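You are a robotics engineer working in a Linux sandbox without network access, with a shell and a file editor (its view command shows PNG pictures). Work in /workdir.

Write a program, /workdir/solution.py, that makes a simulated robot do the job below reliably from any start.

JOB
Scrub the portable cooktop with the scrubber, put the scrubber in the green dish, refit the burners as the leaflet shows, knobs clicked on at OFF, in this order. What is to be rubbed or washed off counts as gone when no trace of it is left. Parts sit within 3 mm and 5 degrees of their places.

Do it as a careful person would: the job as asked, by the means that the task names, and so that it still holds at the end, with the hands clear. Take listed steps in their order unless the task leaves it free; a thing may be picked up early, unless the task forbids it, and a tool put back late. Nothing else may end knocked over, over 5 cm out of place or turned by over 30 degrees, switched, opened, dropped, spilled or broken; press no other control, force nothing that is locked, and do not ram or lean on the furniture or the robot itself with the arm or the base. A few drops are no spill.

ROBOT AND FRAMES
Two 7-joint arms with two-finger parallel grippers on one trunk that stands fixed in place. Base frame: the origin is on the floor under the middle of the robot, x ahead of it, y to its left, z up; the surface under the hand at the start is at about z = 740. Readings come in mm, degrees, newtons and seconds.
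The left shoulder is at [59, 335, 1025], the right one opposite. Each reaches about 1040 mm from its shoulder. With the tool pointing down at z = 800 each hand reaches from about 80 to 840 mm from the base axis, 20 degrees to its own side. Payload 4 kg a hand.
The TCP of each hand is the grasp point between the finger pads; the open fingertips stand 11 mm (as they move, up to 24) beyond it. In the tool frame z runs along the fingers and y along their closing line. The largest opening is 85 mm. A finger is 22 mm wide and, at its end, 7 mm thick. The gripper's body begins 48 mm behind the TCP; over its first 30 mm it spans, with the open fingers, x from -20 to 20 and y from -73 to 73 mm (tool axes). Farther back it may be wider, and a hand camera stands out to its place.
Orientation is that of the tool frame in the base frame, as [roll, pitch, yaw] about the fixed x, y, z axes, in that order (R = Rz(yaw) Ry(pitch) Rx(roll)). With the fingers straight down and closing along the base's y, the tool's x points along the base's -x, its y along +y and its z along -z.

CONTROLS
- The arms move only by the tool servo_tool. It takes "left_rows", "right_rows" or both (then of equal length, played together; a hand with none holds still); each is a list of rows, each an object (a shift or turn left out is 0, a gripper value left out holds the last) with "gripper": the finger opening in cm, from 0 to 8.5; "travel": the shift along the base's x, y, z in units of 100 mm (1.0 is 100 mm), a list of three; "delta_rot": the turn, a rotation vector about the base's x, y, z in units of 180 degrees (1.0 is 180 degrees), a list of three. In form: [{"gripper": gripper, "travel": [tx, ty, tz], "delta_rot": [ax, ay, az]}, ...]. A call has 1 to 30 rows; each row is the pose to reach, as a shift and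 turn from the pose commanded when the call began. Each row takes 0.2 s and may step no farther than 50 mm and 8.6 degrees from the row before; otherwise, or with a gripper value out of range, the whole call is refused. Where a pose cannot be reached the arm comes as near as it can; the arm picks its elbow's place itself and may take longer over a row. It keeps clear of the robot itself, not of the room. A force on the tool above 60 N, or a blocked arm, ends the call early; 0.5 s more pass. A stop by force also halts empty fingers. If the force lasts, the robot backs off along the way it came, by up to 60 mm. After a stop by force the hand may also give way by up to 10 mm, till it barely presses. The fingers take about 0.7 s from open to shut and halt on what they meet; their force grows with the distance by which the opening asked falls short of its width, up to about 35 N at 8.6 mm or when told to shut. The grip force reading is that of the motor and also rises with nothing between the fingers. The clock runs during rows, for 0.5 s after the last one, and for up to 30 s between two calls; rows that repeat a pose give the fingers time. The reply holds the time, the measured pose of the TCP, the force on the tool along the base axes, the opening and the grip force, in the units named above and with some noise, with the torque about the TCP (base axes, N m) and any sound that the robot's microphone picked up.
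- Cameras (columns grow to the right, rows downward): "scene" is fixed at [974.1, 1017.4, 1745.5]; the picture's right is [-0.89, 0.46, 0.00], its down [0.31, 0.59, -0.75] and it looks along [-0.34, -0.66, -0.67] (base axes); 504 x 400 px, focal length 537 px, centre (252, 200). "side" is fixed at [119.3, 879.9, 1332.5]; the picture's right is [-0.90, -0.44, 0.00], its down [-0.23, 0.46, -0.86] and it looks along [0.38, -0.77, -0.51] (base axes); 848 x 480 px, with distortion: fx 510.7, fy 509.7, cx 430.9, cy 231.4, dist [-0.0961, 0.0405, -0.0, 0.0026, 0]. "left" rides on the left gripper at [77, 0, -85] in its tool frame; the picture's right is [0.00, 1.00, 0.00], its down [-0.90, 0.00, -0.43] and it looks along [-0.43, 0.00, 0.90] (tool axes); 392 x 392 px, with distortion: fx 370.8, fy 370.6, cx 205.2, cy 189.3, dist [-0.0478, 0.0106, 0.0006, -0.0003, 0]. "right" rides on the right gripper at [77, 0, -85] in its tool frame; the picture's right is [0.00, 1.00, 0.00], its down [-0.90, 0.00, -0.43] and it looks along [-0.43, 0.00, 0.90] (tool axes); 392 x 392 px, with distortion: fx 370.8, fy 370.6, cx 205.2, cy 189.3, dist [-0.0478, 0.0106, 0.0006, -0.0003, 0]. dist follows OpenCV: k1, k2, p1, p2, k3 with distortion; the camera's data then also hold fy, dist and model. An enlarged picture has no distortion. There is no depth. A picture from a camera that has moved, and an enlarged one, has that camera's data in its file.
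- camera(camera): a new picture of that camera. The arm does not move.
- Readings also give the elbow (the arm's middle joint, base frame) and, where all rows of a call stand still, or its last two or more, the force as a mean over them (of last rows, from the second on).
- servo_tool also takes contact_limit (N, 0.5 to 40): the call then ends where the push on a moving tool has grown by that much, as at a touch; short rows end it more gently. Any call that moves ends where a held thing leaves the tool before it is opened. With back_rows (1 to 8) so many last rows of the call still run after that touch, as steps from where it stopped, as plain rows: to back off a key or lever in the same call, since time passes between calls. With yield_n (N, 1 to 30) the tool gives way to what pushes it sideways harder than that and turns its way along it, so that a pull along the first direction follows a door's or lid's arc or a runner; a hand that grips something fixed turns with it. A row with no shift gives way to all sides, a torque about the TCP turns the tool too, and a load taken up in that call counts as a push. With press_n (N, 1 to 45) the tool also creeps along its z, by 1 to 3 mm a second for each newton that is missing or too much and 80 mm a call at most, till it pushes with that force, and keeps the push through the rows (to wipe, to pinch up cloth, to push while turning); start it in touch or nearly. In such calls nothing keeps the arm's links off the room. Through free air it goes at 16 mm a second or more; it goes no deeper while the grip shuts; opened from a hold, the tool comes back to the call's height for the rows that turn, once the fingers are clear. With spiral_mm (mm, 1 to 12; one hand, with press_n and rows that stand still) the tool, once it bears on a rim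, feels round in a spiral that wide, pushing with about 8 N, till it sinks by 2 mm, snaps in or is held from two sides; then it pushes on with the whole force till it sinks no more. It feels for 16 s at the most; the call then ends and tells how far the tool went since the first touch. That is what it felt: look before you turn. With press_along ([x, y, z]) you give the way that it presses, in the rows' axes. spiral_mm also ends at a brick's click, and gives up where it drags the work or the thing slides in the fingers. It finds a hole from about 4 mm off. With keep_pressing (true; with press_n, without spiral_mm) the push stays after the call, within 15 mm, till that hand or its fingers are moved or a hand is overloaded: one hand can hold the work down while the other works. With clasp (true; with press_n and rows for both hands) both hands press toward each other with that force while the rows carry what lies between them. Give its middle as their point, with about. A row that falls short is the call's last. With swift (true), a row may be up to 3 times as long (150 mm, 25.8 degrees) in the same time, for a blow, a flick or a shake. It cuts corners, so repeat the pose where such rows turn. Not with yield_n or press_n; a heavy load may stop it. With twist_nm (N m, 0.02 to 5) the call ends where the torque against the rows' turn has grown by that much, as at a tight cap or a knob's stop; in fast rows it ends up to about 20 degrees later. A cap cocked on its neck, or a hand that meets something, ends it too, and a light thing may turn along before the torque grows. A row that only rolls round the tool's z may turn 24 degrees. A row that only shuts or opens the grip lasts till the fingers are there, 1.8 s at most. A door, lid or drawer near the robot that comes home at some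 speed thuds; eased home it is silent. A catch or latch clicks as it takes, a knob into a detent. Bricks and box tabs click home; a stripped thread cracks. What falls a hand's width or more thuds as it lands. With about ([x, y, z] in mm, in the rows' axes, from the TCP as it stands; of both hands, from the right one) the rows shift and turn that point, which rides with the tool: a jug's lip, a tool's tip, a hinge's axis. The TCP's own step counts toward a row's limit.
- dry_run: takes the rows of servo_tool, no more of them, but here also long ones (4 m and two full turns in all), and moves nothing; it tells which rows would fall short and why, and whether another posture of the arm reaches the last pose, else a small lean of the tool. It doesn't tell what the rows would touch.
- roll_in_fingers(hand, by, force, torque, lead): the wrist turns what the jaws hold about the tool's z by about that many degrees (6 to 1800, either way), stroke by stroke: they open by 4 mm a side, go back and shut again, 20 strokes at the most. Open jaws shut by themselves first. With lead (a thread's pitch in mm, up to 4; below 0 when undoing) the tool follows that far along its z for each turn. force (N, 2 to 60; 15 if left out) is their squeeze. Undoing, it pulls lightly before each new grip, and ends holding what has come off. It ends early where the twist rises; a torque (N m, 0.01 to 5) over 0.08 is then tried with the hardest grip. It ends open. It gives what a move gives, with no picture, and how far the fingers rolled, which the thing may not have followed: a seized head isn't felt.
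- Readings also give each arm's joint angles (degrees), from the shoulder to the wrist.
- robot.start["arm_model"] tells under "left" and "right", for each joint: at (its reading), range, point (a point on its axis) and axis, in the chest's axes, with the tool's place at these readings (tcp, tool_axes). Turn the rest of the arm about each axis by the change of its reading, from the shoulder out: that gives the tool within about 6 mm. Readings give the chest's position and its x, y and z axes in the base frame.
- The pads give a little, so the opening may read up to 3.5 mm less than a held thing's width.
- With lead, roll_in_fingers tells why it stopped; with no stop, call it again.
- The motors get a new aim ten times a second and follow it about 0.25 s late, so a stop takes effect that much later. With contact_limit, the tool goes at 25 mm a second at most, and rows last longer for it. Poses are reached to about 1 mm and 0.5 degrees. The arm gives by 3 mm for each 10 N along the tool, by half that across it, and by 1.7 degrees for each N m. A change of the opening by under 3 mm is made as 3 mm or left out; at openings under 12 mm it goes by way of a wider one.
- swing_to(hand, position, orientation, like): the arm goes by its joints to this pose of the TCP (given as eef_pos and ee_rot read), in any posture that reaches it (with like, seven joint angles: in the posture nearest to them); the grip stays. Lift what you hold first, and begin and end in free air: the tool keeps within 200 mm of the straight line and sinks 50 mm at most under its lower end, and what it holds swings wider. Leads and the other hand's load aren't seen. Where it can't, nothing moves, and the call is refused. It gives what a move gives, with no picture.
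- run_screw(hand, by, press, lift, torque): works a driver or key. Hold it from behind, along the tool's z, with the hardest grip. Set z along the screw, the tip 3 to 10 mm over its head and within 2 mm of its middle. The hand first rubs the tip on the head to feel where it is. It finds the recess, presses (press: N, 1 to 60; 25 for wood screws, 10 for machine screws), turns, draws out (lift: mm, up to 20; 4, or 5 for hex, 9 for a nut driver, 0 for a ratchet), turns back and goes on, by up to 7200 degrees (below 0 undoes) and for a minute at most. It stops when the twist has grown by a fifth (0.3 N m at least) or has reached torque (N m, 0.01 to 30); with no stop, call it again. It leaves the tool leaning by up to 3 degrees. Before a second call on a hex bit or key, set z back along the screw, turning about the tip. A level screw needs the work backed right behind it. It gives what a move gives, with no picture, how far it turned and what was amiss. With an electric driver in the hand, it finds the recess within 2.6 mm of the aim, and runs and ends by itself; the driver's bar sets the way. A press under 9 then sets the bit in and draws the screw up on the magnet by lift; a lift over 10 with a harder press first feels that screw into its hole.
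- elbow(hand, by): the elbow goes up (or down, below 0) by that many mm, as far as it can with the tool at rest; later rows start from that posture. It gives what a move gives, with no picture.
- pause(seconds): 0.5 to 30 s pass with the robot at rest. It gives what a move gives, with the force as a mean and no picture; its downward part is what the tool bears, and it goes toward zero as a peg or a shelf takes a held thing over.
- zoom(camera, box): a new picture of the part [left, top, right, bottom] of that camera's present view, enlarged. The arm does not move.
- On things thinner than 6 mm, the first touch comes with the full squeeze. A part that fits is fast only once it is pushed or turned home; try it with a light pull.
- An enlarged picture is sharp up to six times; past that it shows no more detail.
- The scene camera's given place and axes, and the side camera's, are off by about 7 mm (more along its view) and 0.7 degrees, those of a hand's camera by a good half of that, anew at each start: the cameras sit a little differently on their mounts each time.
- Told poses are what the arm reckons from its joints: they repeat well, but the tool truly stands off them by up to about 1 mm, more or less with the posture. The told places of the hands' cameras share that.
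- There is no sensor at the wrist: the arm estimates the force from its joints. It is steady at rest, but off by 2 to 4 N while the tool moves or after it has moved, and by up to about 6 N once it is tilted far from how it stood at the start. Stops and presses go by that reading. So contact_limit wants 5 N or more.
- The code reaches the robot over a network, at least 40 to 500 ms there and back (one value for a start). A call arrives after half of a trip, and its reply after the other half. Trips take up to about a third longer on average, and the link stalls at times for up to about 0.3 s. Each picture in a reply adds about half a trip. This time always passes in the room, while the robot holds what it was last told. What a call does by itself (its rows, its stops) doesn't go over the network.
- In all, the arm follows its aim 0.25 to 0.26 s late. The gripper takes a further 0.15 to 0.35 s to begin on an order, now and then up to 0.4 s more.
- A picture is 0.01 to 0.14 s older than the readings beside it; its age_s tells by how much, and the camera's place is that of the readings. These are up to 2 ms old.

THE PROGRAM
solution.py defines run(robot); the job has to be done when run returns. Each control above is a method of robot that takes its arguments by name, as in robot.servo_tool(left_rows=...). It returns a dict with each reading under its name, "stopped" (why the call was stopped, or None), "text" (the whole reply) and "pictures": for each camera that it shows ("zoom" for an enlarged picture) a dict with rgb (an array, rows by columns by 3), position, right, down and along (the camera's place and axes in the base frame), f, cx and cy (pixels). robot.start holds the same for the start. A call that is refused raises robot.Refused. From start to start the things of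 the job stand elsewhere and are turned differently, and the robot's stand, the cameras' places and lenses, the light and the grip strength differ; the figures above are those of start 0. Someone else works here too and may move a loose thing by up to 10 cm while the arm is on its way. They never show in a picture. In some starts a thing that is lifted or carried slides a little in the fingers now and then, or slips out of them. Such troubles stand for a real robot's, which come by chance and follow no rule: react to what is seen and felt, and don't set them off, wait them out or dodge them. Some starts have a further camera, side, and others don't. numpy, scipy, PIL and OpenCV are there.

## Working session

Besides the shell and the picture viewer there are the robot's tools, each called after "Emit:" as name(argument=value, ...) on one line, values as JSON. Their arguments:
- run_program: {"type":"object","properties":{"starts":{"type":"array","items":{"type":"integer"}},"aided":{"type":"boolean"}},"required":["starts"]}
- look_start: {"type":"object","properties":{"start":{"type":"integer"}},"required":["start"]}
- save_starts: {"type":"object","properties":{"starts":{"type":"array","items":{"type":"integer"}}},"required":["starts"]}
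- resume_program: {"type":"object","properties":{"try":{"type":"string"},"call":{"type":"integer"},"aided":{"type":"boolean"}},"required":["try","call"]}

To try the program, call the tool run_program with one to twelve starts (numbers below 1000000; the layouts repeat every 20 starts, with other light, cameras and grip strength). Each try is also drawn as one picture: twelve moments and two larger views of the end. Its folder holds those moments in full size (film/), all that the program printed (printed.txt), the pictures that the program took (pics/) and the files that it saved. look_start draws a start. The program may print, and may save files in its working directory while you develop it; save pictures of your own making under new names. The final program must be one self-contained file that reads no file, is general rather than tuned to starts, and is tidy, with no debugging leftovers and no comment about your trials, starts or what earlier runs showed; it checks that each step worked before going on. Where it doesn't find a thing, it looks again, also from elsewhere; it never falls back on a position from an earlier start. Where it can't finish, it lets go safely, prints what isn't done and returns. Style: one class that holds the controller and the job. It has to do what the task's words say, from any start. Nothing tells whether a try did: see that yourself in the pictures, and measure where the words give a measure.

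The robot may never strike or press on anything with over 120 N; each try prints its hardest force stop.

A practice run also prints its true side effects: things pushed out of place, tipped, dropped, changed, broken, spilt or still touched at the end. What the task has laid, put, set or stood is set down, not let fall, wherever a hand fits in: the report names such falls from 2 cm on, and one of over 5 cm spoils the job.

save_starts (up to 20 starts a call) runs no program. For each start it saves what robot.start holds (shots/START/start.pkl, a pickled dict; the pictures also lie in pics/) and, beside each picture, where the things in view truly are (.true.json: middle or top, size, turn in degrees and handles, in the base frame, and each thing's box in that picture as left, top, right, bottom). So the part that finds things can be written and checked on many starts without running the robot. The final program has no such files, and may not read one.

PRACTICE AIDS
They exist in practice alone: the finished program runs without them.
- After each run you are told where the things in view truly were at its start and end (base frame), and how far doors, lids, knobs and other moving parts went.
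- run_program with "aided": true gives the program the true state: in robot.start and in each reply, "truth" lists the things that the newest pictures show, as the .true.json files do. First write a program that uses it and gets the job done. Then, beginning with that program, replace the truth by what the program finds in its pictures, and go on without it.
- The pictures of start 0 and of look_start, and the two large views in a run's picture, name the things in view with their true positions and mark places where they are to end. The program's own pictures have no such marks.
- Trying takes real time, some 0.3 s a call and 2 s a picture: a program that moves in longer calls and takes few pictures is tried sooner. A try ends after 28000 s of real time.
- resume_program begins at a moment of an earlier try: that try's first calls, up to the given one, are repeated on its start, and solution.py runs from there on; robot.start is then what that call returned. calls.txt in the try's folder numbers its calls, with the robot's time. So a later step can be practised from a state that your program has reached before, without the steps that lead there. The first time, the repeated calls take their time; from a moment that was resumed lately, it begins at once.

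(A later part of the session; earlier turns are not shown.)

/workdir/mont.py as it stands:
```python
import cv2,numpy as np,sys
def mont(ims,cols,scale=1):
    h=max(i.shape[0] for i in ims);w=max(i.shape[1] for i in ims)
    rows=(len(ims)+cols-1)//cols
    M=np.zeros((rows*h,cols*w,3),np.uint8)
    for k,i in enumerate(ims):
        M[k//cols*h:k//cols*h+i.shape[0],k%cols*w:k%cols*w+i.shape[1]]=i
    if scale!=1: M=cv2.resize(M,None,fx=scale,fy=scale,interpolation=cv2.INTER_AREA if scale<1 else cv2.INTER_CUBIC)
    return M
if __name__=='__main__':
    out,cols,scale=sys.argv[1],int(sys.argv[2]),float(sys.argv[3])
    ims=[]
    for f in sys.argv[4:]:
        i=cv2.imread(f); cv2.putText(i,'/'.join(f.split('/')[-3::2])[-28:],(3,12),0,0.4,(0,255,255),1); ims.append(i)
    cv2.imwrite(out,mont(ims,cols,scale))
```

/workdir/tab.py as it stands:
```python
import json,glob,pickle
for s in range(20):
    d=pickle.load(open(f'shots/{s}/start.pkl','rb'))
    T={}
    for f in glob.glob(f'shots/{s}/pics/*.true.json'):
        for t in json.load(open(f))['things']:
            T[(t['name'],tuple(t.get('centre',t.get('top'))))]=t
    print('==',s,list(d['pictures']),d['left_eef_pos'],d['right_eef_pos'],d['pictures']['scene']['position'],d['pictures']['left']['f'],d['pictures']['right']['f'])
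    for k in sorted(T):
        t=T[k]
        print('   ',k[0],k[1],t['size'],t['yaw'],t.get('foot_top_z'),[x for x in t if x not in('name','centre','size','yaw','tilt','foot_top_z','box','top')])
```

View /workdir/v/a.png

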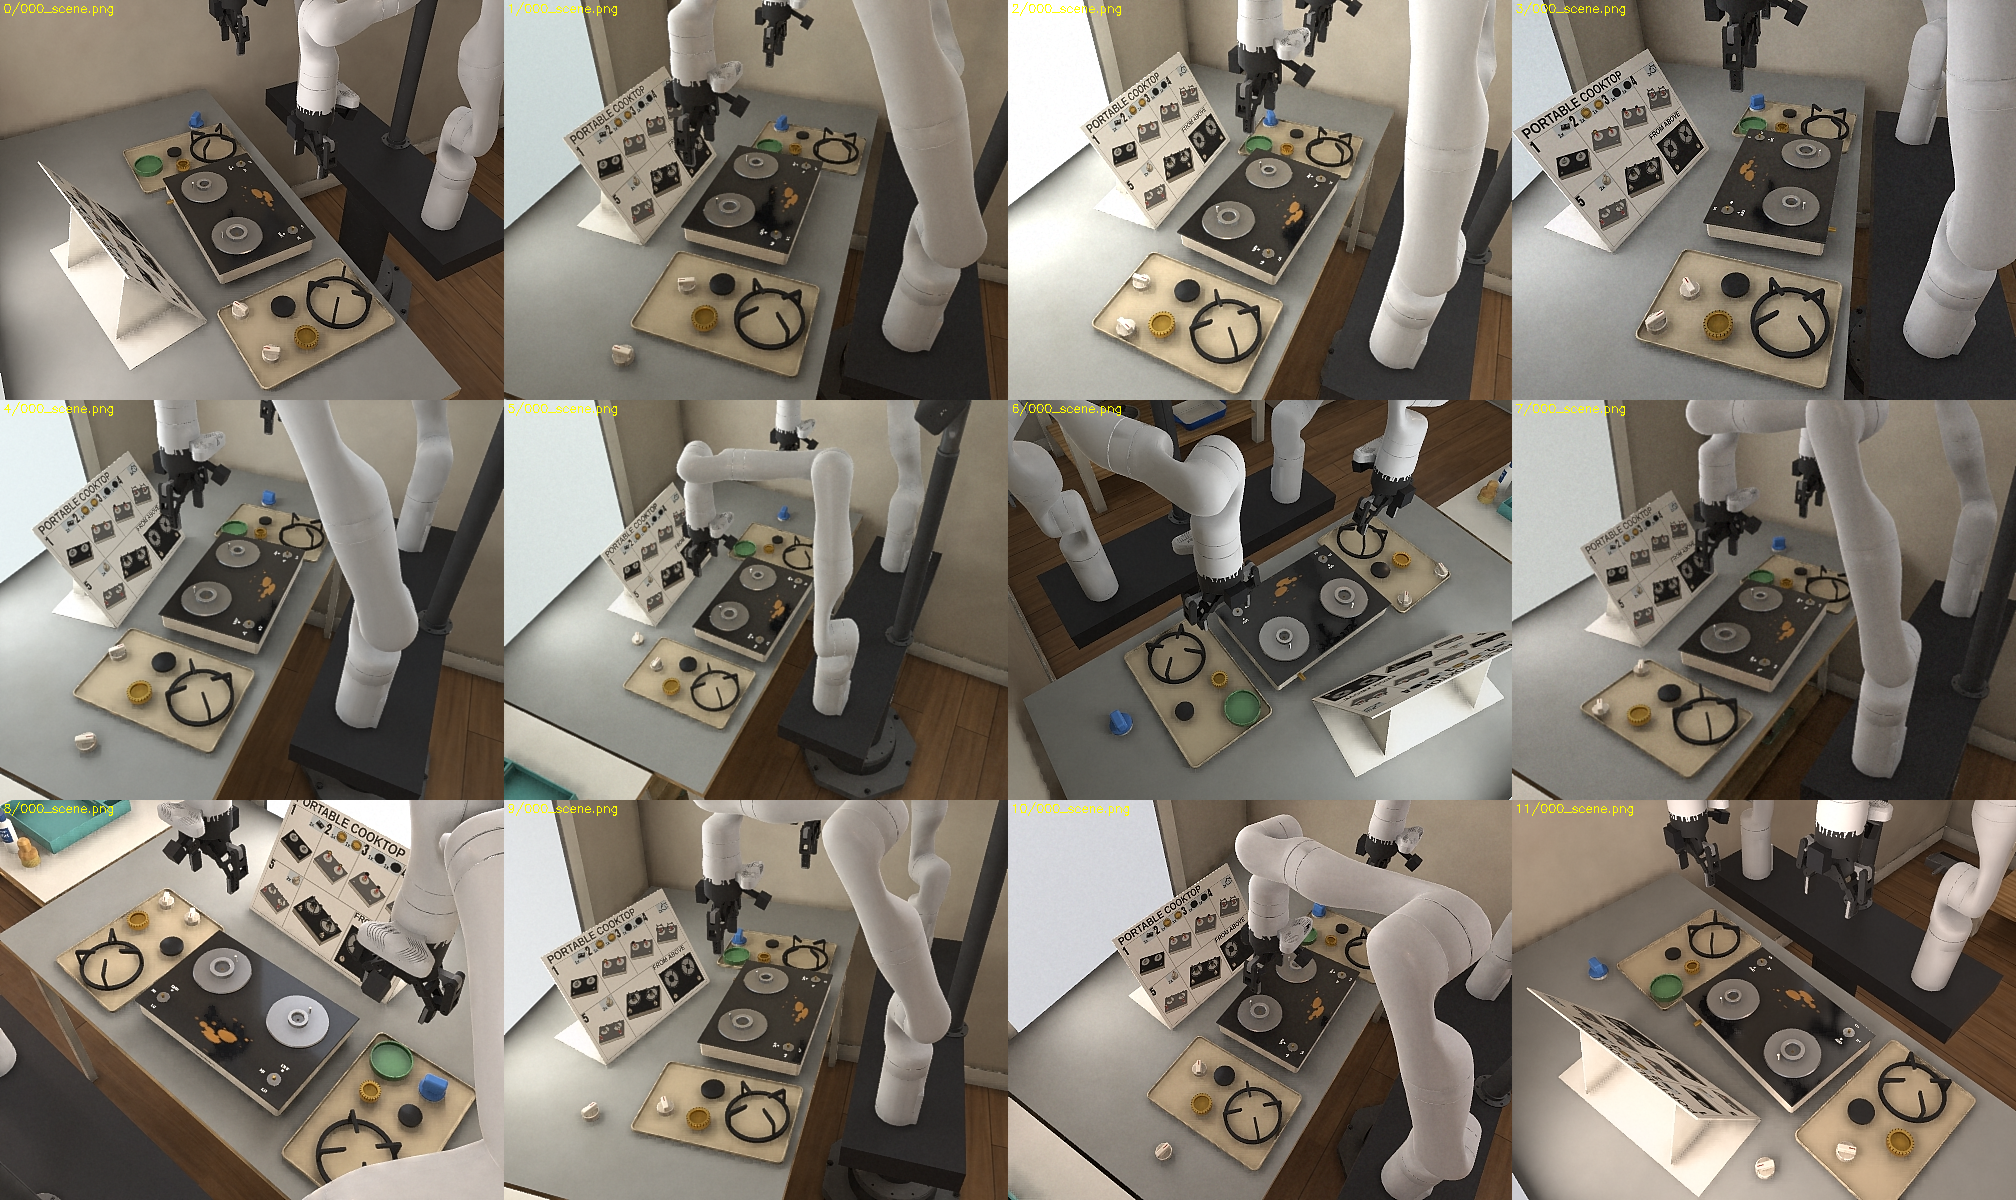

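View /workdir/v/b.png

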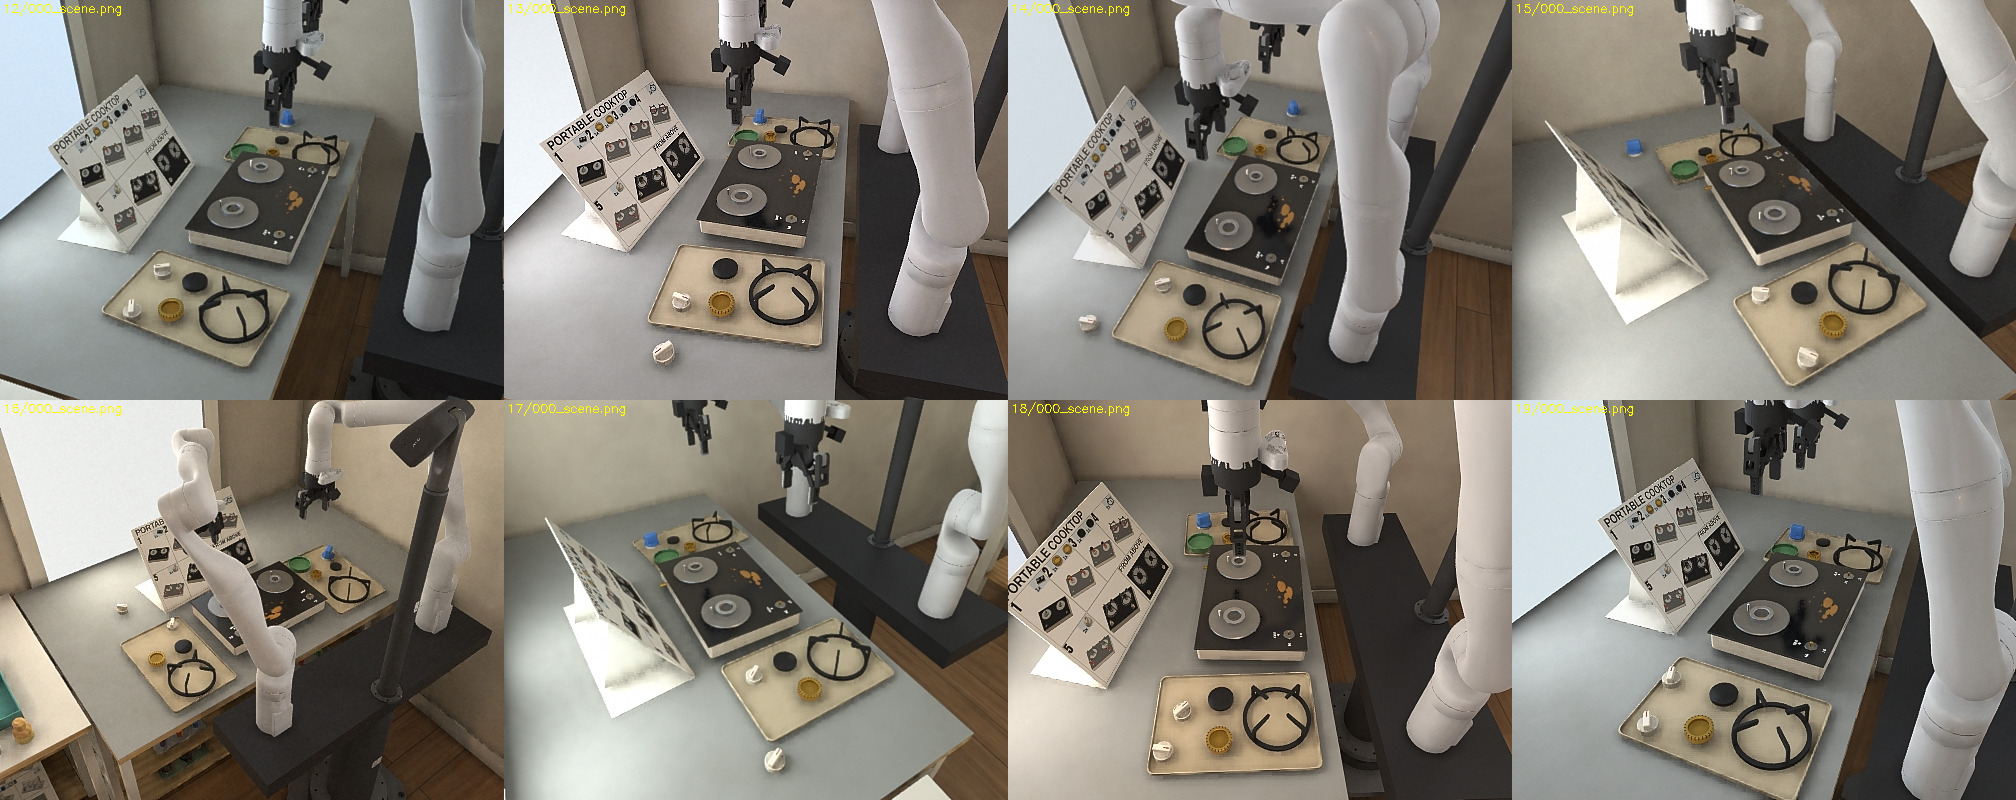

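```bash
cd /workdir; python3 tab.py | sed -n '143,400p' | awk '{print}' | sed 's/\[\]//; s/\.0//g' | grep -v "68, 68"
```

```text
    knob tray (440, 437, 745) [220, 340, 11] -89 [740, 751] 
    large burner cap (472, 393, 752) [56, 56, 16] -89 [744, 759] 
    large burner head (471, 488, 755) [52, 52, 22] -89 [744, 766] 
    pan support (353, 436, 771) [144, 144, 54] -89 [744, 798] 
    pan support (384, -214, 771) [144, 144, 54] -91 [744, 798] 
    portable cooktop (418, 114, 783) [378, 274, 87] -92 [740, 827] 
    portable cooktop leaflet (783, 151, 873) [420, 193, 265] -107 [740, 1005] 
    scrubber (612, -252, 766) [50, 50, 45] 8 [744, 789] 
    scrubber tray (471, -215, 745) [220, 340, 11] -91 [740, 751] 
    small burner cap (502, -261, 752) [44, 44, 16] -91 [744, 759] 
    small burner head (504, -166, 755) [40, 40, 22] -91 [744, 766] 
== 10 ['scene', 'right', 'left', 'side'] [502.6, 207.4, 1052.5] [429.7, -163.8, 1073.9] [ 199.9  693.6 1726.5] 370.8 370.8
    burner knob (549, 579, 754) [38, 38, 28] 170 [740, 767] 
    burner knob (611, 365, 758) [38, 38, 28] -144 [744, 771] 
    green dish (625, -227, 752) [84, 84, 16] -93 [744, 760] 
    knob tray (512, 390, 745) [220, 340, 11] -90 [740, 751] 
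    large burner cap (544, 345, 752) [56, 56, 16] -90 [744, 759] 
    large burner head (544, 440, 755) [52, 52, 22] -90 [744, 766] 
    pan support (416, -272, 771) [144, 144, 54] -93 [744, 798] 
    pan support (425, 390, 771) [144, 144, 54] -90 [744, 798] 
    portable cooktop (522, 57, 783) [378, 274, 87] -90 [740, 827] 
    portable cooktop leaflet (829, 88, 873) [420, 193, 265] -97 [740, 1005] 
    scrubber (639, -355, 766) [50, 50, 45] -105 [744, 789] 
    scrubber tray (503, -276, 745) [220, 340, 11] -93 [740, 751] 
    small burner cap (533, -323, 752) [44, 44, 16] -93 [744, 759] 
    small burner head (535, -245, 755) [40, 40, 22] -55 [744, 766] 
== 11 ['scene', 'right', 'left', 'side'] [400.3, 225.8, 1125.7] [447.8, -104.7, 1038] [ 933.7  609.  1630.8] 370.8 370.8
    burner knob (581, 477, 758) [38, 38, 28] 33 [744, 771] 
    burner knob (716, 389, 754) [38, 38, 28] -118 [740, 767] 
    green dish (580, -114, 752) [84, 84, 16] -90 [744, 760] 
    large burner cap (494, 445, 752) [56, 56, 16] -90 [744, 759] 
    large burner head (494, 540, 755) [52, 52, 22] -90 [744, 766] 
    pan support (374, -170, 771) [144, 144, 54] -90 [744, 798] 
    pan support (375, 490, 771) [144, 144, 54] -90 [744, 798] 
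    portable cooktop (480, 170, 783) [378, 274, 87] -92 [740, 827] 
    portable cooktop leaflet (778, 118, 873) [420, 193, 265] -81 [740, 1005] 
    scrubber (675, -289, 762) [50, 50, 45] -2 [740, 785] 
    scrubber tray (461, -169, 745) [220, 340, 11] -90 [740, 751] 
    small burner cap (496, -200, 752) [44, 44, 16] 9 [744, 759] 
    small burner head (492, -119, 755) [40, 40, 22] -90 [744, 766] 
== 12 ['scene', 'right', 'left', 'side'] [413.8, 200.2, 1082] [441.3, -130.4, 1134.9] [ 121.7 1194.7 1590.4] 370.8 370.8
    burner knob (625, 395, 758) [38, 38, 28] -61 [744, 771] 
    burner knob (628, 525, 758) [38, 38, 28] -154 [744, 771] 
    green dish (635, -161, 752) [84, 84, 16] -90 [744, 760] 
    knob tray (515, 453, 745) [220, 340, 11] -96 [740, 751] 
    large burner cap (542, 405, 752) [56, 56, 16] -96 [744, 759] 
    large burner head (553, 499, 755) [52, 52, 22] -96 [744, 766] 
    pan support (428, -218, 771) [144, 144, 54] -90 [744, 798] 
    pan support (429, 462, 771) [144, 144, 54] -96 [744, 798] 
    portable cooktop (493, 105, 783) [378, 274, 87] -91 [740, 827] 
    scrubber (569, -397, 762) [50, 50, 45] 35 [740, 785] 
    scrubber tray (515, -217, 745) [220, 340, 11] -90 [740, 751] 
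    small burner cap (547, -262, 752) [44, 44, 16] -90 [744, 759] 
    small burner head (547, -167, 755) [40, 40, 22] -90 [744, 766] 
== 13 ['scene', 'right', 'left', 'side'] [444.6, 115.3, 1048] [483.2, -248.8, 1079.9] [ 266.6  891.8 1437.1] 370.8 370.8
    burner knob (511, 505, 754) [38, 38, 28] -36 [740, 767] 
    burner knob (515, 392, 758) [38, 38, 28] 78 [744, 771] 
    green dish (527, -279, 752) [84, 84, 16] -93 [744, 760] 
    knob tray (404, 334, 745) [220, 340, 11] -88 [740, 751] 
    large burner cap (451, 288, 752) [56, 56, 16] 2 [744, 759] 
    large burner head (434, 385, 755) [52, 52, 22] -88 [744, 766] 
    pan support (317, 331, 771) [144, 144, 54] -88 [744, 798] 
    pan support (318, -324, 771) [144, 144, 54] -93 [744, 798] 
    portable cooktop (417, 9, 783) [378, 274, 87] -92 [740, 827] 
    portable cooktop leaflet (753, 52, 873) [420, 193, 265] -98 [740, 1005] 
    scrubber (506, -405, 766) [50, 50, 45] -2 [744, 789] 
    scrubber tray (405, -328, 745) [220, 340, 11] -93 [740, 751] 
    small burner cap (424, -353, 752) [44, 44, 16] -8 [744, 759] 
    small burner head (450, -292, 755) [40, 40, 22] 2 [744, 766] 
== 14 ['scene', 'right', 'left', 'side'] [418.9, 189.8, 1117.7] [417.2, -193.6, 1089.4] [ 120.4  763.4 1634.9] 370.8 370.8
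    burner knob (519, 338, 758) [38, 38, 28] -55 [744, 771] 
    burner knob (636, 482, 754) [38, 38, 28] 99 [740, 767] 
    green dish (546, -211, 752) [84, 84, 16] -93 [744, 760] 
    knob tray (404, 384, 745) [220, 340, 11] -90 [740, 751] 
    large burner cap (436, 339, 752) [56, 56, 16] -90 [744, 759] 
    large burner head (436, 434, 755) [52, 52, 22] -90 [744, 766] 
    pan support (317, 384, 771) [144, 144, 54] -90 [744, 798] 
    pan support (344, -265, 771) [144, 144, 54] -90 [744, 798] 
    portable cooktop (377, 66, 783) [378, 274, 87] -91 [740, 827] 
    portable cooktop leaflet (726, 118, 873) [420, 193, 265] -81 [740, 1005] 
    scrubber (415, -466, 762) [50, 50, 45] 33 [740, 785] 
    scrubber tray (423, -260, 745) [220, 340, 11] -93 [740, 751] 
    small burner cap (453, -307, 752) [44, 44, 16] -93 [744, 759] 
    small burner head (458, -212, 755) [40, 40, 22] -93 [744, 766] 
== 15 ['scene', 'right', 'left', 'side'] [540.8, 54, 1108.2] [443.4, -314.5, 1105.2] [ 771.7  713.7 1443.6] 370.8 370.8
    burner knob (522, 377, 758) [38, 38, 28] 36 [744, 771] 
    burner knob (535, 209, 758) [38, 38, 28] 55 [744, 771] 
    green dish (532, -315, 752) [84, 84, 16] -90 [744, 760] 
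    large burner cap (452, 245, 752) [56, 56, 16] -85 [744, 759] 
    large burner head (444, 340, 755) [52, 52, 22] -85 [744, 766] 
    pan support (325, -370, 771) [144, 144, 54] -90 [744, 798] 
    pan support (330, 280, 771) [144, 144, 54] -85 [744, 798] 
    portable cooktop (387, -44, 783) [378, 274, 87] -91 [740, 827] 
    portable cooktop leaflet (748, -76, 873) [420, 193, 265] -79 [740, 1005] 
    scrubber (641, -495, 762) [50, 50, 45] -94 [740, 785] 
    scrubber tray (412, -370, 745) [220, 340, 11] -90 [740, 751] 
    small burner cap (445, -379, 752) [44, 44, 16] 0 [744, 759] 
    small burner head (444, -320, 755) [40, 40, 22] -90 [744, 766] 
== 16 ['scene', 'right', 'left', 'side'] [465.3, 281.3, 1082.5] [441.6, -129, 1054.1] [-647.5  935.2 2001.9] 370.8 370.8
    burner knob (546, 364, 758) [38, 38, 28] 53 [744, 771] 
    burner knob (720, 458, 754) [38, 38, 28] 133 [740, 767] 
    green dish (548, -181, 752) [84, 84, 16] -92 [744, 760] 
    knob tray (409, 430, 745) [220, 340, 11] -89 [740, 751] 
    large burner cap (441, 386, 752) [56, 56, 16] -89 [744, 759] 
    large burner head (440, 481, 755) [52, 52, 22] -89 [744, 766] 
    pan support (322, 429, 771) [144, 144, 54] -89 [744, 798] 
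    pan support (340, -230, 771) [144, 144, 54] -92 [744, 798] 
    portable cooktop (440, 96, 783) [378, 274, 87] -90 [740, 827] 
    portable cooktop leaflet (733, 149, 873) [420, 193, 265] -84 [740, 1005] 
    scrubber (526, -303, 766) [50, 50, 45] -148 [744, 789] 
    scrubber tray (427, -232, 745) [220, 340, 11] -92 [740, 751] 
    small burner cap (457, -278, 752) [44, 44, 16] -92 [744, 759] 
    small burner head (460, -183, 755) [40, 40, 22] -92 [744, 766] 
== 17 ['scene', 'right', 'left', 'side'] [430, 163.5, 1100.5] [474.9, -264.3, 1078.3] [ 886.2  775.3 1437.5] 370.8 370.8
    burner knob (615, 293, 758) [38, 38, 28] -55 [744, 771] 
    burner knob (679, 483, 754) [38, 38, 28] 116 [740, 767] 
    green dish (618, -262, 752) [84, 84, 16] -83 [744, 760] 
    knob tray (500, 337, 745) [220, 340, 11] -90 [740, 751] 
    large burner cap (532, 292, 752) [56, 56, 16] -90 [744, 759] 
    large burner head (532, 387, 755) [52, 52, 22] -90 [744, 766] 
    pan support (413, 337, 771) [144, 144, 54] -90 [744, 798] 
    pan support (419, -342, 771) [144, 144, 54] -83 [744, 798] 
    portable cooktop (558, 19, 783) [378, 274, 87] -91 [740, 827] 
    scrubber (631, -371, 766) [50, 50, 45] -83 [744, 789] 
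    scrubber tray (505, -331, 745) [220, 340, 11] -83 [740, 751] 
    small burner cap (562, -351, 752) [44, 44, 16] 8 [744, 759] 
    small burner head (531, -278, 755) [40, 40, 22] -83 [744, 766] 
== 18 ['scene', 'right', 'left', 'side'] [440.7, 130.5, 1110.1] [470.8, -271.9, 1084.3] [ 426.5  689.3 1531.5] 370.8 370.8
    burner knob (575, 272, 758) [38, 38, 28] 134 [744, 771] 
    burner knob (604, 357, 758) [38, 38, 28] 81 [744, 771] 
    green dish (574, -306, 752) [84, 84, 16] -87 [744, 760] 
    knob tray (462, 290, 745) [220, 340, 11] -90 [740, 751] 
    large burner cap (494, 245, 752) [56, 56, 16] -90 [744, 759] 
    large burner head (494, 340, 755) [52, 52, 22] -90 [744, 766] 
    pan support (370, -371, 771) [144, 144, 54] -87 [744, 798] 
    pan support (375, 290, 771) [144, 144, 54] -90 [744, 798] 
    portable cooktop (424, -37, 783) [378, 274, 87] -93 [740, 827] 
    scrubber (570, -407, 766) [50, 50, 45] -64 [744, 789] 
    scrubber tray (457, -367, 745) [220, 340, 11] -87 [740, 751] 
    small burner cap (491, -410, 752) [44, 44, 16] -87 [744, 759] 
    small burner head (486, -315, 755) [40, 40, 22] -87 [744, 766] 
== 19 ['scene', 'right', 'left', 'side'] [449.4, 96.4, 1109] [481.8, -253.2, 1040.3] [ 155.8  829.2 1404.6] 370.8 370.8
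    burner knob (545, 422, 758) [38, 38, 28] -147 [744, 771] 
    burner knob (567, 306, 758) [38, 38, 28] -159 [744, 771] 
    green dish (534, -270, 752) [84, 84, 16] -90 [744, 760] 
    knob tray (420, 349, 745) [220, 340, 11] -91 [740, 751] 
    large burner cap (451, 304, 752) [56, 56, 16] -91 [744, 759] 
    large burner head (453, 399, 755) [52, 52, 22] -91 [744, 766] 
    pan support (326, -323, 771) [144, 144, 54] -90 [744, 798] 
    pan support (333, 351, 771) [144, 144, 54] -91 [744, 798] 
    portable cooktop (414, 13, 783) [378, 274, 87] -92 [740, 827] 
    portable cooktop leaflet (742, -32, 873) [420, 193, 265] -88 [740, 1005] 
    scrubber (533, -380, 766) [50, 50, 45] -90 [744, 789] 
    scrubber tray (413, -323, 745) [220, 340, 11] -90 [740, 751] 
    small burner cap (445, -369, 752) [44, 44, 16] -90 [744, 759] 
    small burner head (446, -274, 755) [40, 40, 22] -90 [744, 766] 
```

```bash
cd /workdir; cat > base.py <<'E'
import numpy as np, cv2, pickle
from scipy.spatial.transform import Rotation as Rot

def rpy(r): return Rot.from_euler('xyz', r, degrees=True).as_matrix()
def down(yaw=0., pitch=0.):
    # pitch>0 : fingers lean forward (away from camera side)
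    return Rot.from_euler('z', yaw, degrees=True).as_matrix() @ Rot.from_euler('y', -pitch, degrees=True).as_matrix() @ np.diag([-1., 1., -1.])

class X:
    def __init__(s, robot):
        s.r = robot; s.last = robot.start; s.n = 0
        s.cmd = {h: s.pose(h) for h in ('left', 'right')}
    def pose(s, h): return np.array(s.last[h+'_eef_pos']), rpy(s.last[h+'_ee_rot'])
    def move(s, h, p, R=None, grip=None, step=45., hold=0, **kw):
        p0, R0 = s.cmd[h]
        p = np.array(p, float); R = R0 if R is None else R
        rv = Rot.from_matrix(R @ R0.T).as_rotvec(degrees=True)
        n = int(max(1, np.ceil(np.linalg.norm(p-p0)/step), np.ceil(np.linalg.norm(rv)/8.)))
        if n > 30-hold:
            s.move(h, (p+p0)/2, Rot.from_rotvec(rv/2, degrees=True).as_matrix() @ R0, grip, step, **kw)
            return s.move(h, p, R, grip, step, hold, **kw)
        rows = []
        for i in list(range(1, n+1))+[n]*hold:
            row = {'travel': list(map(float,(p-p0)*i/n/100)), 'delta_rot': list(map(float,rv*i/n/180))}
            if grip is not None: row['gripper'] = grip/10
            rows.append(row)
        s.last = s.r.servo_tool(**{h+'_rows': rows}, **kw)
        s.cmd[h] = (p, R)
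        if s.last['stopped']: s.cmd[h] = s.pose(h)
        print('move', h, np.round(p,1), '->', s.last[h+'_eef_pos'], s.last[h+'_ee_rot'], 'F', s.last[h+'_contact_force'], 'T', s.last[h+'_torque'], 'w', s.last[h+'_width'], s.last[h+'_grasp_force'], s.last['stopped'], list(s.last['pictures']), s.last['t'])
        return s.last
    def save(s, name, pic):
        cv2.imwrite(f'x_{name}.png', pic['rgb'][..., ::-1]); pickle.dump(pic, open(f'x_{name}.pkl', 'wb'))
    def zoom(s, cam, box, name):
        r = s.r.zoom(camera=cam, box=[int(b) for b in box]); s.save(name, r['pictures']['zoom']); return r
    def look(s, h, target, dist, yaw=0., pitch=-25.5):
        R = down(yaw, pitch)
        al = R @ np.array([-.431, 0, .902])
        return s.move(h, np.array(target) - al*dist - R @ np.array([77., 0, -85]), R)
E
cat > e1.py <<'E'
def run(robot):
    x = X(robot)
    print(robot.start.get('truth'))
    x.move('left', [400, 400, 1100])
    r = x.move('right', [450, 60, 1060], down(0, 25))
    print(r['text']); print(r.keys())
    r = robot.camera(camera='right'); x.save('leaf', r['pictures']['right']); print(r['text'])
    for i,(a,b) in enumerate([(0,40),(130,40),(260,40),(0,170),(130,170),(260,170)]):
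        r=x.zoom('right', [a,b,a+131,b+131], f'leaf{i}')
    print(r['text'], {k:(v if k!='rgb' else v.shape) for k,v in r['pictures']['zoom'].items()})
    for nm,t in [('cook',[562,100,790]),('rtray',[560,-220,750])]:
        x.look('right', t, 420)
        x.zoom('right', [0,0,392,392], nm)
E
cat base.py e1.py > solution.py
```

```text
(no output)
```

Emit:
run_program(starts=[0], aided=true)

```text
start 0: the program ran to its end; ended at 10 s after 13 calls; force stops 0; side effects: none; picture: runs/002_start0/film.png
truly, at the start (base frame, mm): scrubber middle [472.0, -365.0, 762.0], turned 135.0 degrees; portable cooktop middle [562.0, 100.0, 783.0], turned -90.0 degrees; green dish top [683.0, -221.0, 749.0], turned -178.0 degrees; large burner head middle [575.0, 497.0, 755.0], turned -88.0 degrees; large burner cap middle [578.0, 402.0, 752.0], turned -88.0 degrees; pan support middle [458.0, 443.0, 771.0], turned -88.0 degrees; small burner head middle [594.0, -170.0, 755.0], turned -90.0 degrees; small burner cap middle [592.0, -247.0, 752.0], turned -81.0 degrees; pan support middle [475.0, -220.0, 771.0], turned -90.0 degrees; burner knob middle [658.0, 495.0, 758.0], turned -123.0 degrees; burner knob middle [668.0, 368.0, 758.0], turned -152.0 degrees; knob tray middle [545.0, 446.0, 745.0], turned -88.0 degrees; scrubber tray middle [562.0, -220.0, 745.0], turned -90.0 degrees
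truly, at the end (base frame, mm): scrubber middle [472.0, -365.0, 762.0], turned 135.0 degrees; portable cooktop middle [562.0, 100.0, 783.0], turned -90.0 degrees; green dish top [683.0, -221.0, 749.0], turned -178.0 degrees; large burner head middle [575.0, 497.0, 755.0], turned -88.0 degrees; large burner cap middle [578.0, 402.0, 752.0], turned -88.0 degrees; pan support middle [458.0, 443.0, 771.0], turned -88.0 degrees; small burner head middle [594.0, -170.0, 755.0], turned -90.0 degrees; small burner cap middle [592.0, -247.0, 752.0], turned -81.0 degrees; pan support middle [475.0, -220.0, 771.0], turned -90.0 degrees; burner knob middle [658.0, 495.0, 758.0], turned -123.0 degrees; burner knob middle [668.0, 368.0, 758.0], turned -152.0 degrees; scrubber tray middle [562.0, -220.0, 745.0], turned -90.0 degrees; green dish middle [683.0, -221.0, 752.0], turned -178.0 degrees; knob tray middle [545.0, 446.0, 745.0], turned -88.0 degrees
744.0, 771.0]}, {'name': 'burner knob', 'centre': [668.0, 368.0, 758.0], 'size': [38.0, 38.0, 28.0], 'yaw': -152.0, 'tilt': 0, 'foot_top_z': [744.0, 771.0]}, {'name': 'knob tray', 'centre': [545.0, 446.0, 745.0], 'size': [220.0, 340.0, 11.0], 'yaw': -88.0, 'tilt': 0, 'foot_top_z': [740.0, 751.0]}, {'name': 'scrubber tray', 'centre': [562.0, -220.0, 745.0], 'size': [220.0, 340.0, 11.0], 'yaw': -90.0, 'tilt': 0, 'foot_top_z': [740.0, 751.0]}]
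move left [ 400.  400. 1100.] -> [400.0, 399.6, 1100.7] [-179.9, 0.2, -180.0] F [0.0, -2.1, 0.2] T [0.35, -0.14, -0.05] w 85.2 0.1 None [] 1.9
move right [ 450.   60. 1060.] -> [449.4, 59.7, 1059.8] [-179.5, 24.7, -180.0] F [-1.8, -1.2, 1.1] T [0.08, -0.19, 0.15] w 85.2 0.0 None [] 3.5
t: 3.5
left_eef_pos: [400.1, 399.6, 1100.4]
left_ee_rot: [180.0, 0.0, 180.0]
left_contact_force: [0.0, -1.8, 1.2]
left_torque: [0.27, 0.02, -0.01]
left_width: 85.2
left_grasp_force: 0.1
left_joint angles: [-69.1, 15.4, -73.4, 90.0, 14.8, 85.7, 175.2]
left_elbow: [88.0, 432.0, 1432.0]
right_eef_pos: [449.4, 59.7, 1059.8]
right_ee_rot: [-179.5, 24.7, -180.0]
right_contact_force: [-1.8, -1.2, 1.1]
right_torque: [0.08, -0.19, 0.15]
right_width: 85.2
right_grasp_force: 0.0
right_joint angles: [36.6, 26.3, -31.4, 79.2, 38.2, 70.8, 105.2]
right_elbow: [210.9, -226.0, 1403.0]
right joints allow a turn about the tool's z of: [330.0, -80.0]
chest position: [-0.1, -0.2, 1024.8]
chest axes: [[1.0, 0.0, 0.0], [0.0, 1.0, 0.0001], [0.0, -0.0001, 1.0]]
dict_keys(['stopped', 'text', 't', 'left_eef_pos', 'left_ee_rot', 'left_contact_force', 'left_torque', 'left_width', 'left_grasp_force', 'left_joint angles', 'left_elbow', 'right_eef_pos', 'right_ee_rot', 'right_contact_force', 'right_torque', 'right_width', 'right_grasp_force', 'right_joint angles', 'right_elbow', "right joints allow a turn about the tool's z of", 'chest position', 'chest axes', 'truth', 'pictures'])
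taken
2.93 times; it has an f, cx and cy of its own {'position': array([ 344. ,   60.5, 1104.1]), 'right': array([0.002 , 1.    , 0.0025]), 'down': array([ 0.6352, -0.0032,  0.7723]), 'along': array([ 0.7723, -0.    , -0.6352]), 'f': 1085.9, 'cx': -160.8, 'cy': 58.5, 'age_s': 0.046, 'rgb': (392, 392, 3)}
move right [ 594.6  100.  1100. ] -> [528.3, 81.2, 1082.1] [179.9, -2.6, -179.9] F [-2.4, -0.3, -0.2] T [0.0, -0.54, 0.06] w 85.2 0.0 None [] 6.8
move right [ 592.6 -220.  1060. ] -> [526.0, -237.7, 1041.9] [179.8, -2.6, -179.9] F [-2.4, 1.3, 0.5] T [-0.29, -0.51, 0.1] w 85.2 0.1 None [] 9.6
```

```bash
cd /workdir; ls runs/002_start0 runs/002_start0/*/; cut -c1-400 runs/002_start0/calls.txt; python3 mont.py v/a.png 3 1.3 runs/002_start0/x_leaf?.png
```

```text
runs/002_start0:
calls.txt
film
film.png
pics
printed.txt
solution.py
x_cook.pkl
x_cook.png
x_leaf.pkl
x_leaf.png
x_leaf0.pkl
x_leaf0.png
x_leaf1.pkl
x_leaf1.png
x_leaf2.pkl
x_leaf2.png
x_leaf3.pkl
x_leaf3.png
x_leaf4.pkl
x_leaf4.png
x_leaf5.pkl
x_leaf5.png
x_rtray.pkl
x_rtray.png

runs/002_start0/film/:
00_0s.png
01_0s.png
02_0s.png
03_7s.png
04_7s.png
05_7s.png
06_7s.png
07_7s.png
08_7s.png
09_10s.png
10_10s.png
11_10s.png

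runs/002_start0/pics/:
000_left.json
000_left.png
000_right.json
000_right.png
000_scene.json
000_scene.png
000_side.json
000_side.png
003_right.json
003_right.png
004_zoom.json
004_zoom.png
005_zoom.json
005_zoom.png
006_zoom.json
006_zoom.png
007_zoom.json
007_zoom.png
008_zoom.json
008_zoom.png
009_zoom.json
009_zoom.png
012_zoom.json
012_zoom.png
014_zoom.json
014_zoom.png
1 1.9 s servo_tool
2 3.5 s servo_tool
3 3.6 s camera
4 3.9 s zoom
5 4.1 s zoom
6 4.3 s zoom
7 4.5 s zoom
8 4.7 s zoom
9 4.9 s zoom
10 6.8 s servo_tool
11 6.9 s zoom
12 9.6 s servo_tool
13 9.7 s zoom
```

View /workdir/v/a.png

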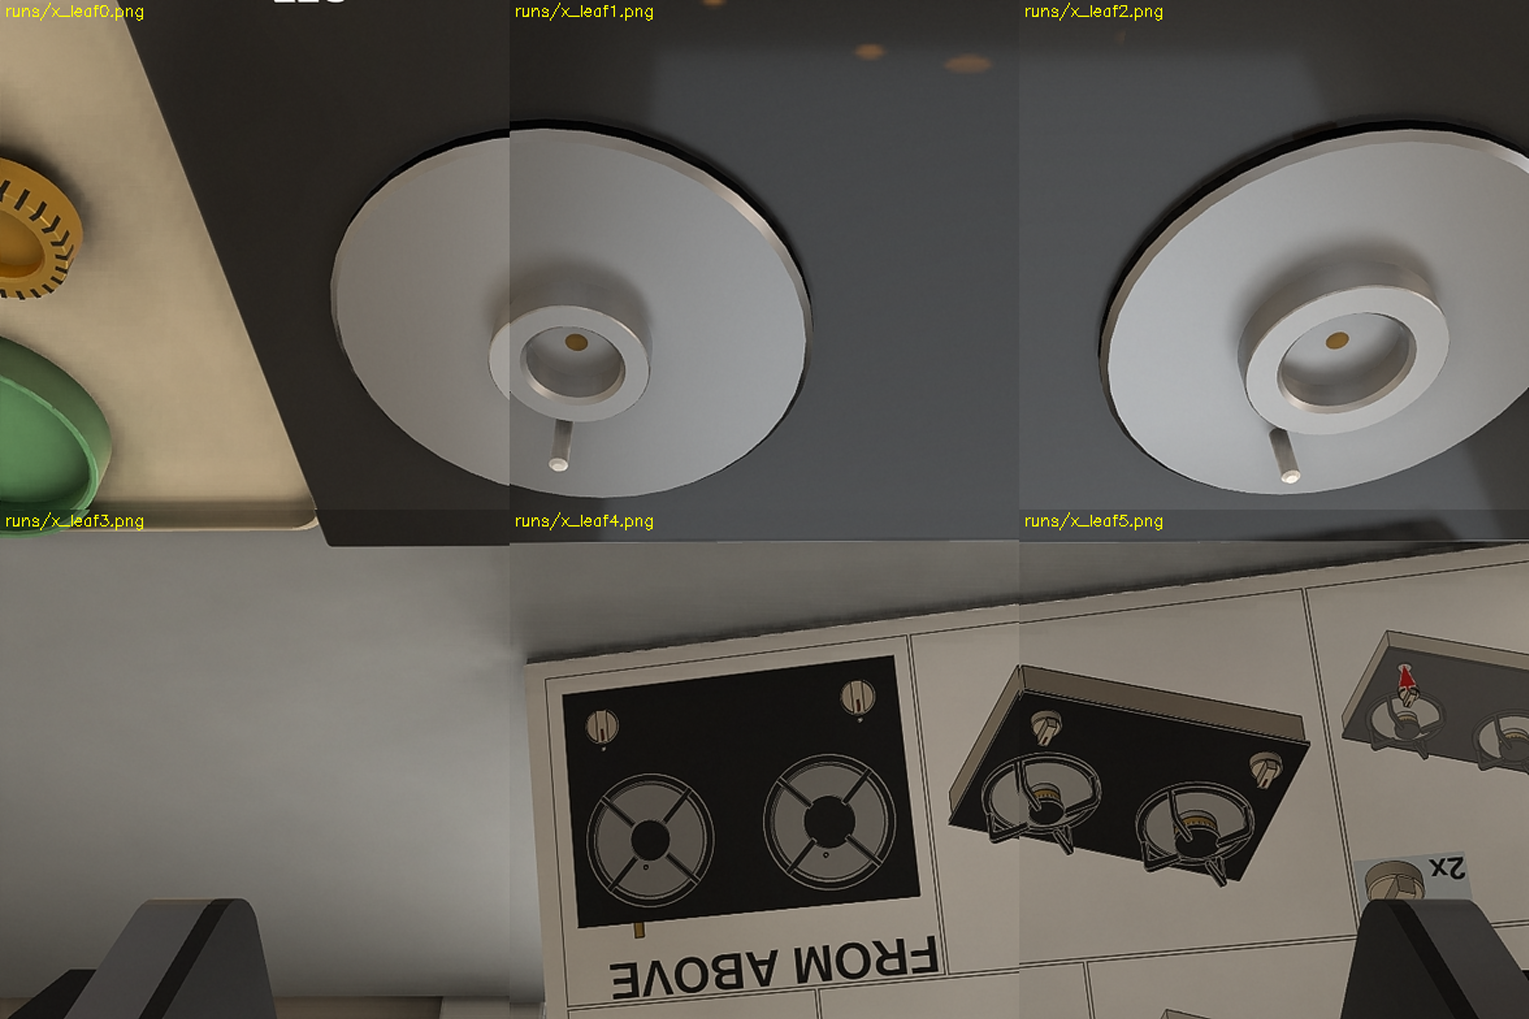

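```bash
cd /workdir; cat >> base.py <<'E'
    def proj(s, h, P):
        p, R = s.pose(h)
        c = p + R @ np.array([77., 0, -85]); d = R.T @ (np.array(P, float) - c)
        z = d @ [-.431, 0, .902]
        return np.array([205.2 + 370.8*d[1]/z, 189.3 + 370.8*(d @ [-.902, 0, -.431])/z]), z
    def zat(s, h, P, size, name):
        (u, v), z = s.proj(h, P); a = max(33, size/2*370.8/z)
        u = np.clip(u, a, 392-a); v = np.clip(v, a, 392-a)
        return s.zoom(h, [u-a, v-a, u+a, v+a], name)
E
cat > e1.py <<'E'
def run(robot):
    x = X(robot)
    x.move('left', [400, 400, 1100])
    r = x.move('right', [500, 130, 1040], down(0, 45))
    r = robot.camera(camera='right'); x.save('leaf', r['pictures']['right'])
    for i,(a,b) in enumerate([(0,40),(130,40),(260,40),(0,170),(130,170),(260,170)]):
        r=x.zoom('right', [a,b,a+131,b+131], f'leaf{i}')
    r = x.move('right', [594, 100, 1100], down(0,-25))
    print(r['text'])
    x.cmd['right']=x.pose('right')
    x.move('right', [500,-200,950], down(0,0))
    x.zat('right',[594,-170,755],60,'shead'); x.zat('right',[592,-247,752],60,'scap'); x.zat('right',[475,-220,770],170,'sup')
    x.move('right', [420,-340,900], down(0,20))
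    x.zat('right',[472,-365,762],80,'scrub')
    x.move('right', [400,-220,850], down(0,35))
    x.zat('right',[594,-170,755],60,'shead2'); x.zat('right',[592,-247,752],60,'scap2'); x.zat('right',[683,-221,752],100,'dish')
    x.move('right', [300,-220,850], down(0,35))
    x.zat('right',[475,-220,770],170,'sup2')
    x.move('right', [400,-220,950], down(0,0))
    x.move('left', [600,440,930])
    x.zat('left',[658,495,758],60,'knob'); x.zat('left',[668,368,758],60,'knob1')
    x.move('left', [470,440,930])
    x.move('left', [470,440,850], down(0,35))
    x.zat('left',[658,495,758],60,'knob2'); x.zat('left',[668,368,758],60,'knob3')
    x.move('left', [470,440,950], down(0,0))
    x.move('left', [450,240,920], down(0,0))
    x.zat('left',[470,240,800],80,'stem')
    x.move('left', [300,240,880], down(0,35))
    x.zat('left',[470,240,800],60,'stem2'); x.zat('left',[610,200,800],130,'burner2')
    x.move('left', [300,240,980], down(0,0))
E
cat base.py e1.py > solution.py
```

```text
(no output)
```

Emit:
run_program(starts=[0])

```text
start 0: the program ran to its end; ended at 42 s after 37 calls; force stops 0; side effects: none; picture: runs/003_start0/film.png
truly, at the start (base frame, mm): scrubber middle [472.0, -365.0, 762.0], turned 135.0 degrees; portable cooktop middle [562.0, 100.0, 783.0], turned -90.0 degrees; green dish top [683.0, -221.0, 749.0], turned -178.0 degrees; large burner head middle [575.0, 497.0, 755.0], turned -88.0 degrees; large burner cap middle [578.0, 402.0, 752.0], turned -88.0 degrees; pan support middle [458.0, 443.0, 771.0], turned -88.0 degrees; small burner head middle [594.0, -170.0, 755.0], turned -90.0 degrees; small burner cap middle [592.0, -247.0, 752.0], turned -81.0 degrees; pan support middle [475.0, -220.0, 771.0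], turned -90.0 degrees; burner knob middle [658.0, 495.0, 758.0], turned -123.0 degrees; burner knob middle [668.0, 368.0, 758.0], turned -152.0 degrees; knob tray middle [545.0, 446.0, 745.0], turned -88.0 degrees; scrubber tray middle [562.0, -220.0, 745.0], turned -90.0 degrees
truly, at the end (base frame, mm): scrubber middle [472.0, -365.0, 762.0], turned 135.0 degrees; portable cooktop middle [562.0, 100.0, 783.0], turned -90.0 degrees; green dish top [683.0, -221.0, 749.0], turned -178.0 degrees; large burner head middle [575.0, 497.0, 755.0], turned -88.0 degrees; large burner cap middle [578.0, 402.0, 752.0], turned -88.0 degrees; pan support middle [458.0, 443.0, 771.0], turned -88.0 degrees; small burner head middle [594.0, -170.0, 755.0], turned -90.0 degrees; small burner cap middle [592.0, -247.0, 752.0], turned -81.0 degrees; pan support middle [475.0, -220.0, 771.0], turned -90.0 degrees; burner knob middle [658.0, 495.0, 758.0], turned -123.0 degrees; burner knob middle [668.0, 368.0, 758.0], turned -152.0 degrees; scrubber tray middle [562.0, -220.0, 745.0], turned -90.0 degrees; green dish middle [683.0, -221.0, 752.0], turned -178.0 degrees; knob tray middle [545.0, 446.0, 745.0], turned -88.0 degrees
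, -1.5, 1.6]
left_torque: [0.24, 0.01, -0.01]
left_width: 85.2
left_grasp_force: 0.0
left_joint angles: [-69.2, 15.4, -73.4, 90.0, 14.8, 85.6, 175.2]
left_elbow: [88.0, 432.0, 1432.0]
right_eef_pos: [553.4, 111.9, 1074.1]
right_ee_rot: [179.7, 5.2, -179.8]
right_contact_force: [-0.5, 0.2, -0.5]
right_torque: [-0.02, -0.1, 0.09]
right_width: 85.2
right_grasp_force: 0.1
right_joint angles: [41.6, 58.8, -33.8, 7.1, 35.5, 111.3, 135.8]
right_elbow: [332.0, -97.0, 1245.9]
right hand out of reach, approached as far as the arm can: row 6 (row 6: joint 4 at its end (1 is at the shoulder); short by 12.0 mm and 7.0 degrees)
right joints allow a turn about the tool's z of: [310.0, -40.0]
chest position: [-0.1, -0.1, 1024.8]
chest axes: [[1.0, 0.0, 0.0], [0.0, 1.0, 0.0], [0.0, 0.0, 1.0]]
move right [ 500. -200.  950.] -> [499.4, -200.0, 950.6] [-179.9, -0.1, 179.9] F [-0.1, 0.3, 2.5] T [-0.02, -0.02, 0.07] w 85.2 0.0 None [] 12.2
move right [ 420. -340.  900.] -> [419.4, -339.4, 899.8] [-179.8, 20.0, 179.9] F [-1.5, -1.0, -0.8] T [0.18, -0.27, 0.13] w 85.2 0.0 None [] 14.3
move right [ 400. -220.  850.] -> [407.1, -265.5, 870.0] [-179.9, 29.2, 179.7] F [-1.3, -1.3, 0.8] T [0.11, -0.09, -0.17] w 85.2 0.0 None [] 17.5
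move right [ 300. -220.  850.] -> [406.5, -266.0, 870.7] [-180.0, 29.2, 179.8] F [-2.0, 0.2, 0.3] T [0.05, -0.3, -0.27] w 85.2 0.0 None [] 19.1
move right [ 400. -220.  950.] -> [506.8, -265.5, 970.4] [179.9, -5.9, 179.7] F [-0.9, -0.5, -0.5] T [-0.08, -0.14, -0.03] w 85.2 0.1 None [] 22.2
move left [600. 440. 930.] -> [599.7, 440.1, 930.6] [180.0, 0.0, 180.0] F [-1.6, -3.5, 0.8] T [0.44, -0.19, -0.13] w 85.2 0.0 None [] 24.8
move left [470. 440. 930.] -> [470.4, 439.9, 930.3] [180.0, 0.0, 180.0] F [-1.4, -1.4, 1.2] T [0.15, -0.32, -0.01] w 85.2 0.1 None [] 27.2
move left [470. 440. 850.] -> [470.5, 439.5, 849.7] [-179.8, 35.1, 180.0] F [-0.7, -3.2, 0.6] T [0.37, 0.15, 0.03] w 85.2 0.0 None [] 29.9
move left [470. 440. 950.] -> [470.4, 439.7, 949.9] [-179.8, 0.2, 180.0] F [-1.5, -0.8, -1.5] T [0.11, -0.24, -0.11] w 85.2 0.0 None [] 33.8
move left [450. 240. 920.] -> [449.7, 241.0, 919.5] [-179.9, 0.2, -179.9] F [-0.6, -2.5, -0.1] T [0.35, -0.16, -0.01] w 85.2 0.1 None [] 36.3
move left [300. 240. 880.] -> [346.4, 240.8, 892.6] [-179.9, 24.4, -179.8] F [-1.1, -1.7, 0.2] T [0.37, -0.17, -0.05] w 85.2 0.0 None [] 38.4
move left [300. 240. 980.] -> [346.3, 239.4, 992.8] [-179.9, -10.9, 179.9] F [-1.6, -0.3, 0.2] T [-0.04, -0.28, -0.08] w 85.2 0.1 None [] 41.8
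```

```bash
cd /workdir; python3 - <<'E'
import cv2,numpy as np
from mont import mont
ims=[cv2.imread(f'runs/003_start0/x_leaf{i}.png')[::-1,::-1] for i in (5,4,3,2,1,0)]
cv2.imwrite('v/a.png',mont(ims,3,1.5))
E
python3 mont.py v/b.png 5 1 runs/003_start0/x_{shead,scap,sup,scrub,shead2,scap2,dish,sup2,knob,knob1,knob2,knob3,stem,stem2,burner2}.png
```

```text
(no output)
```

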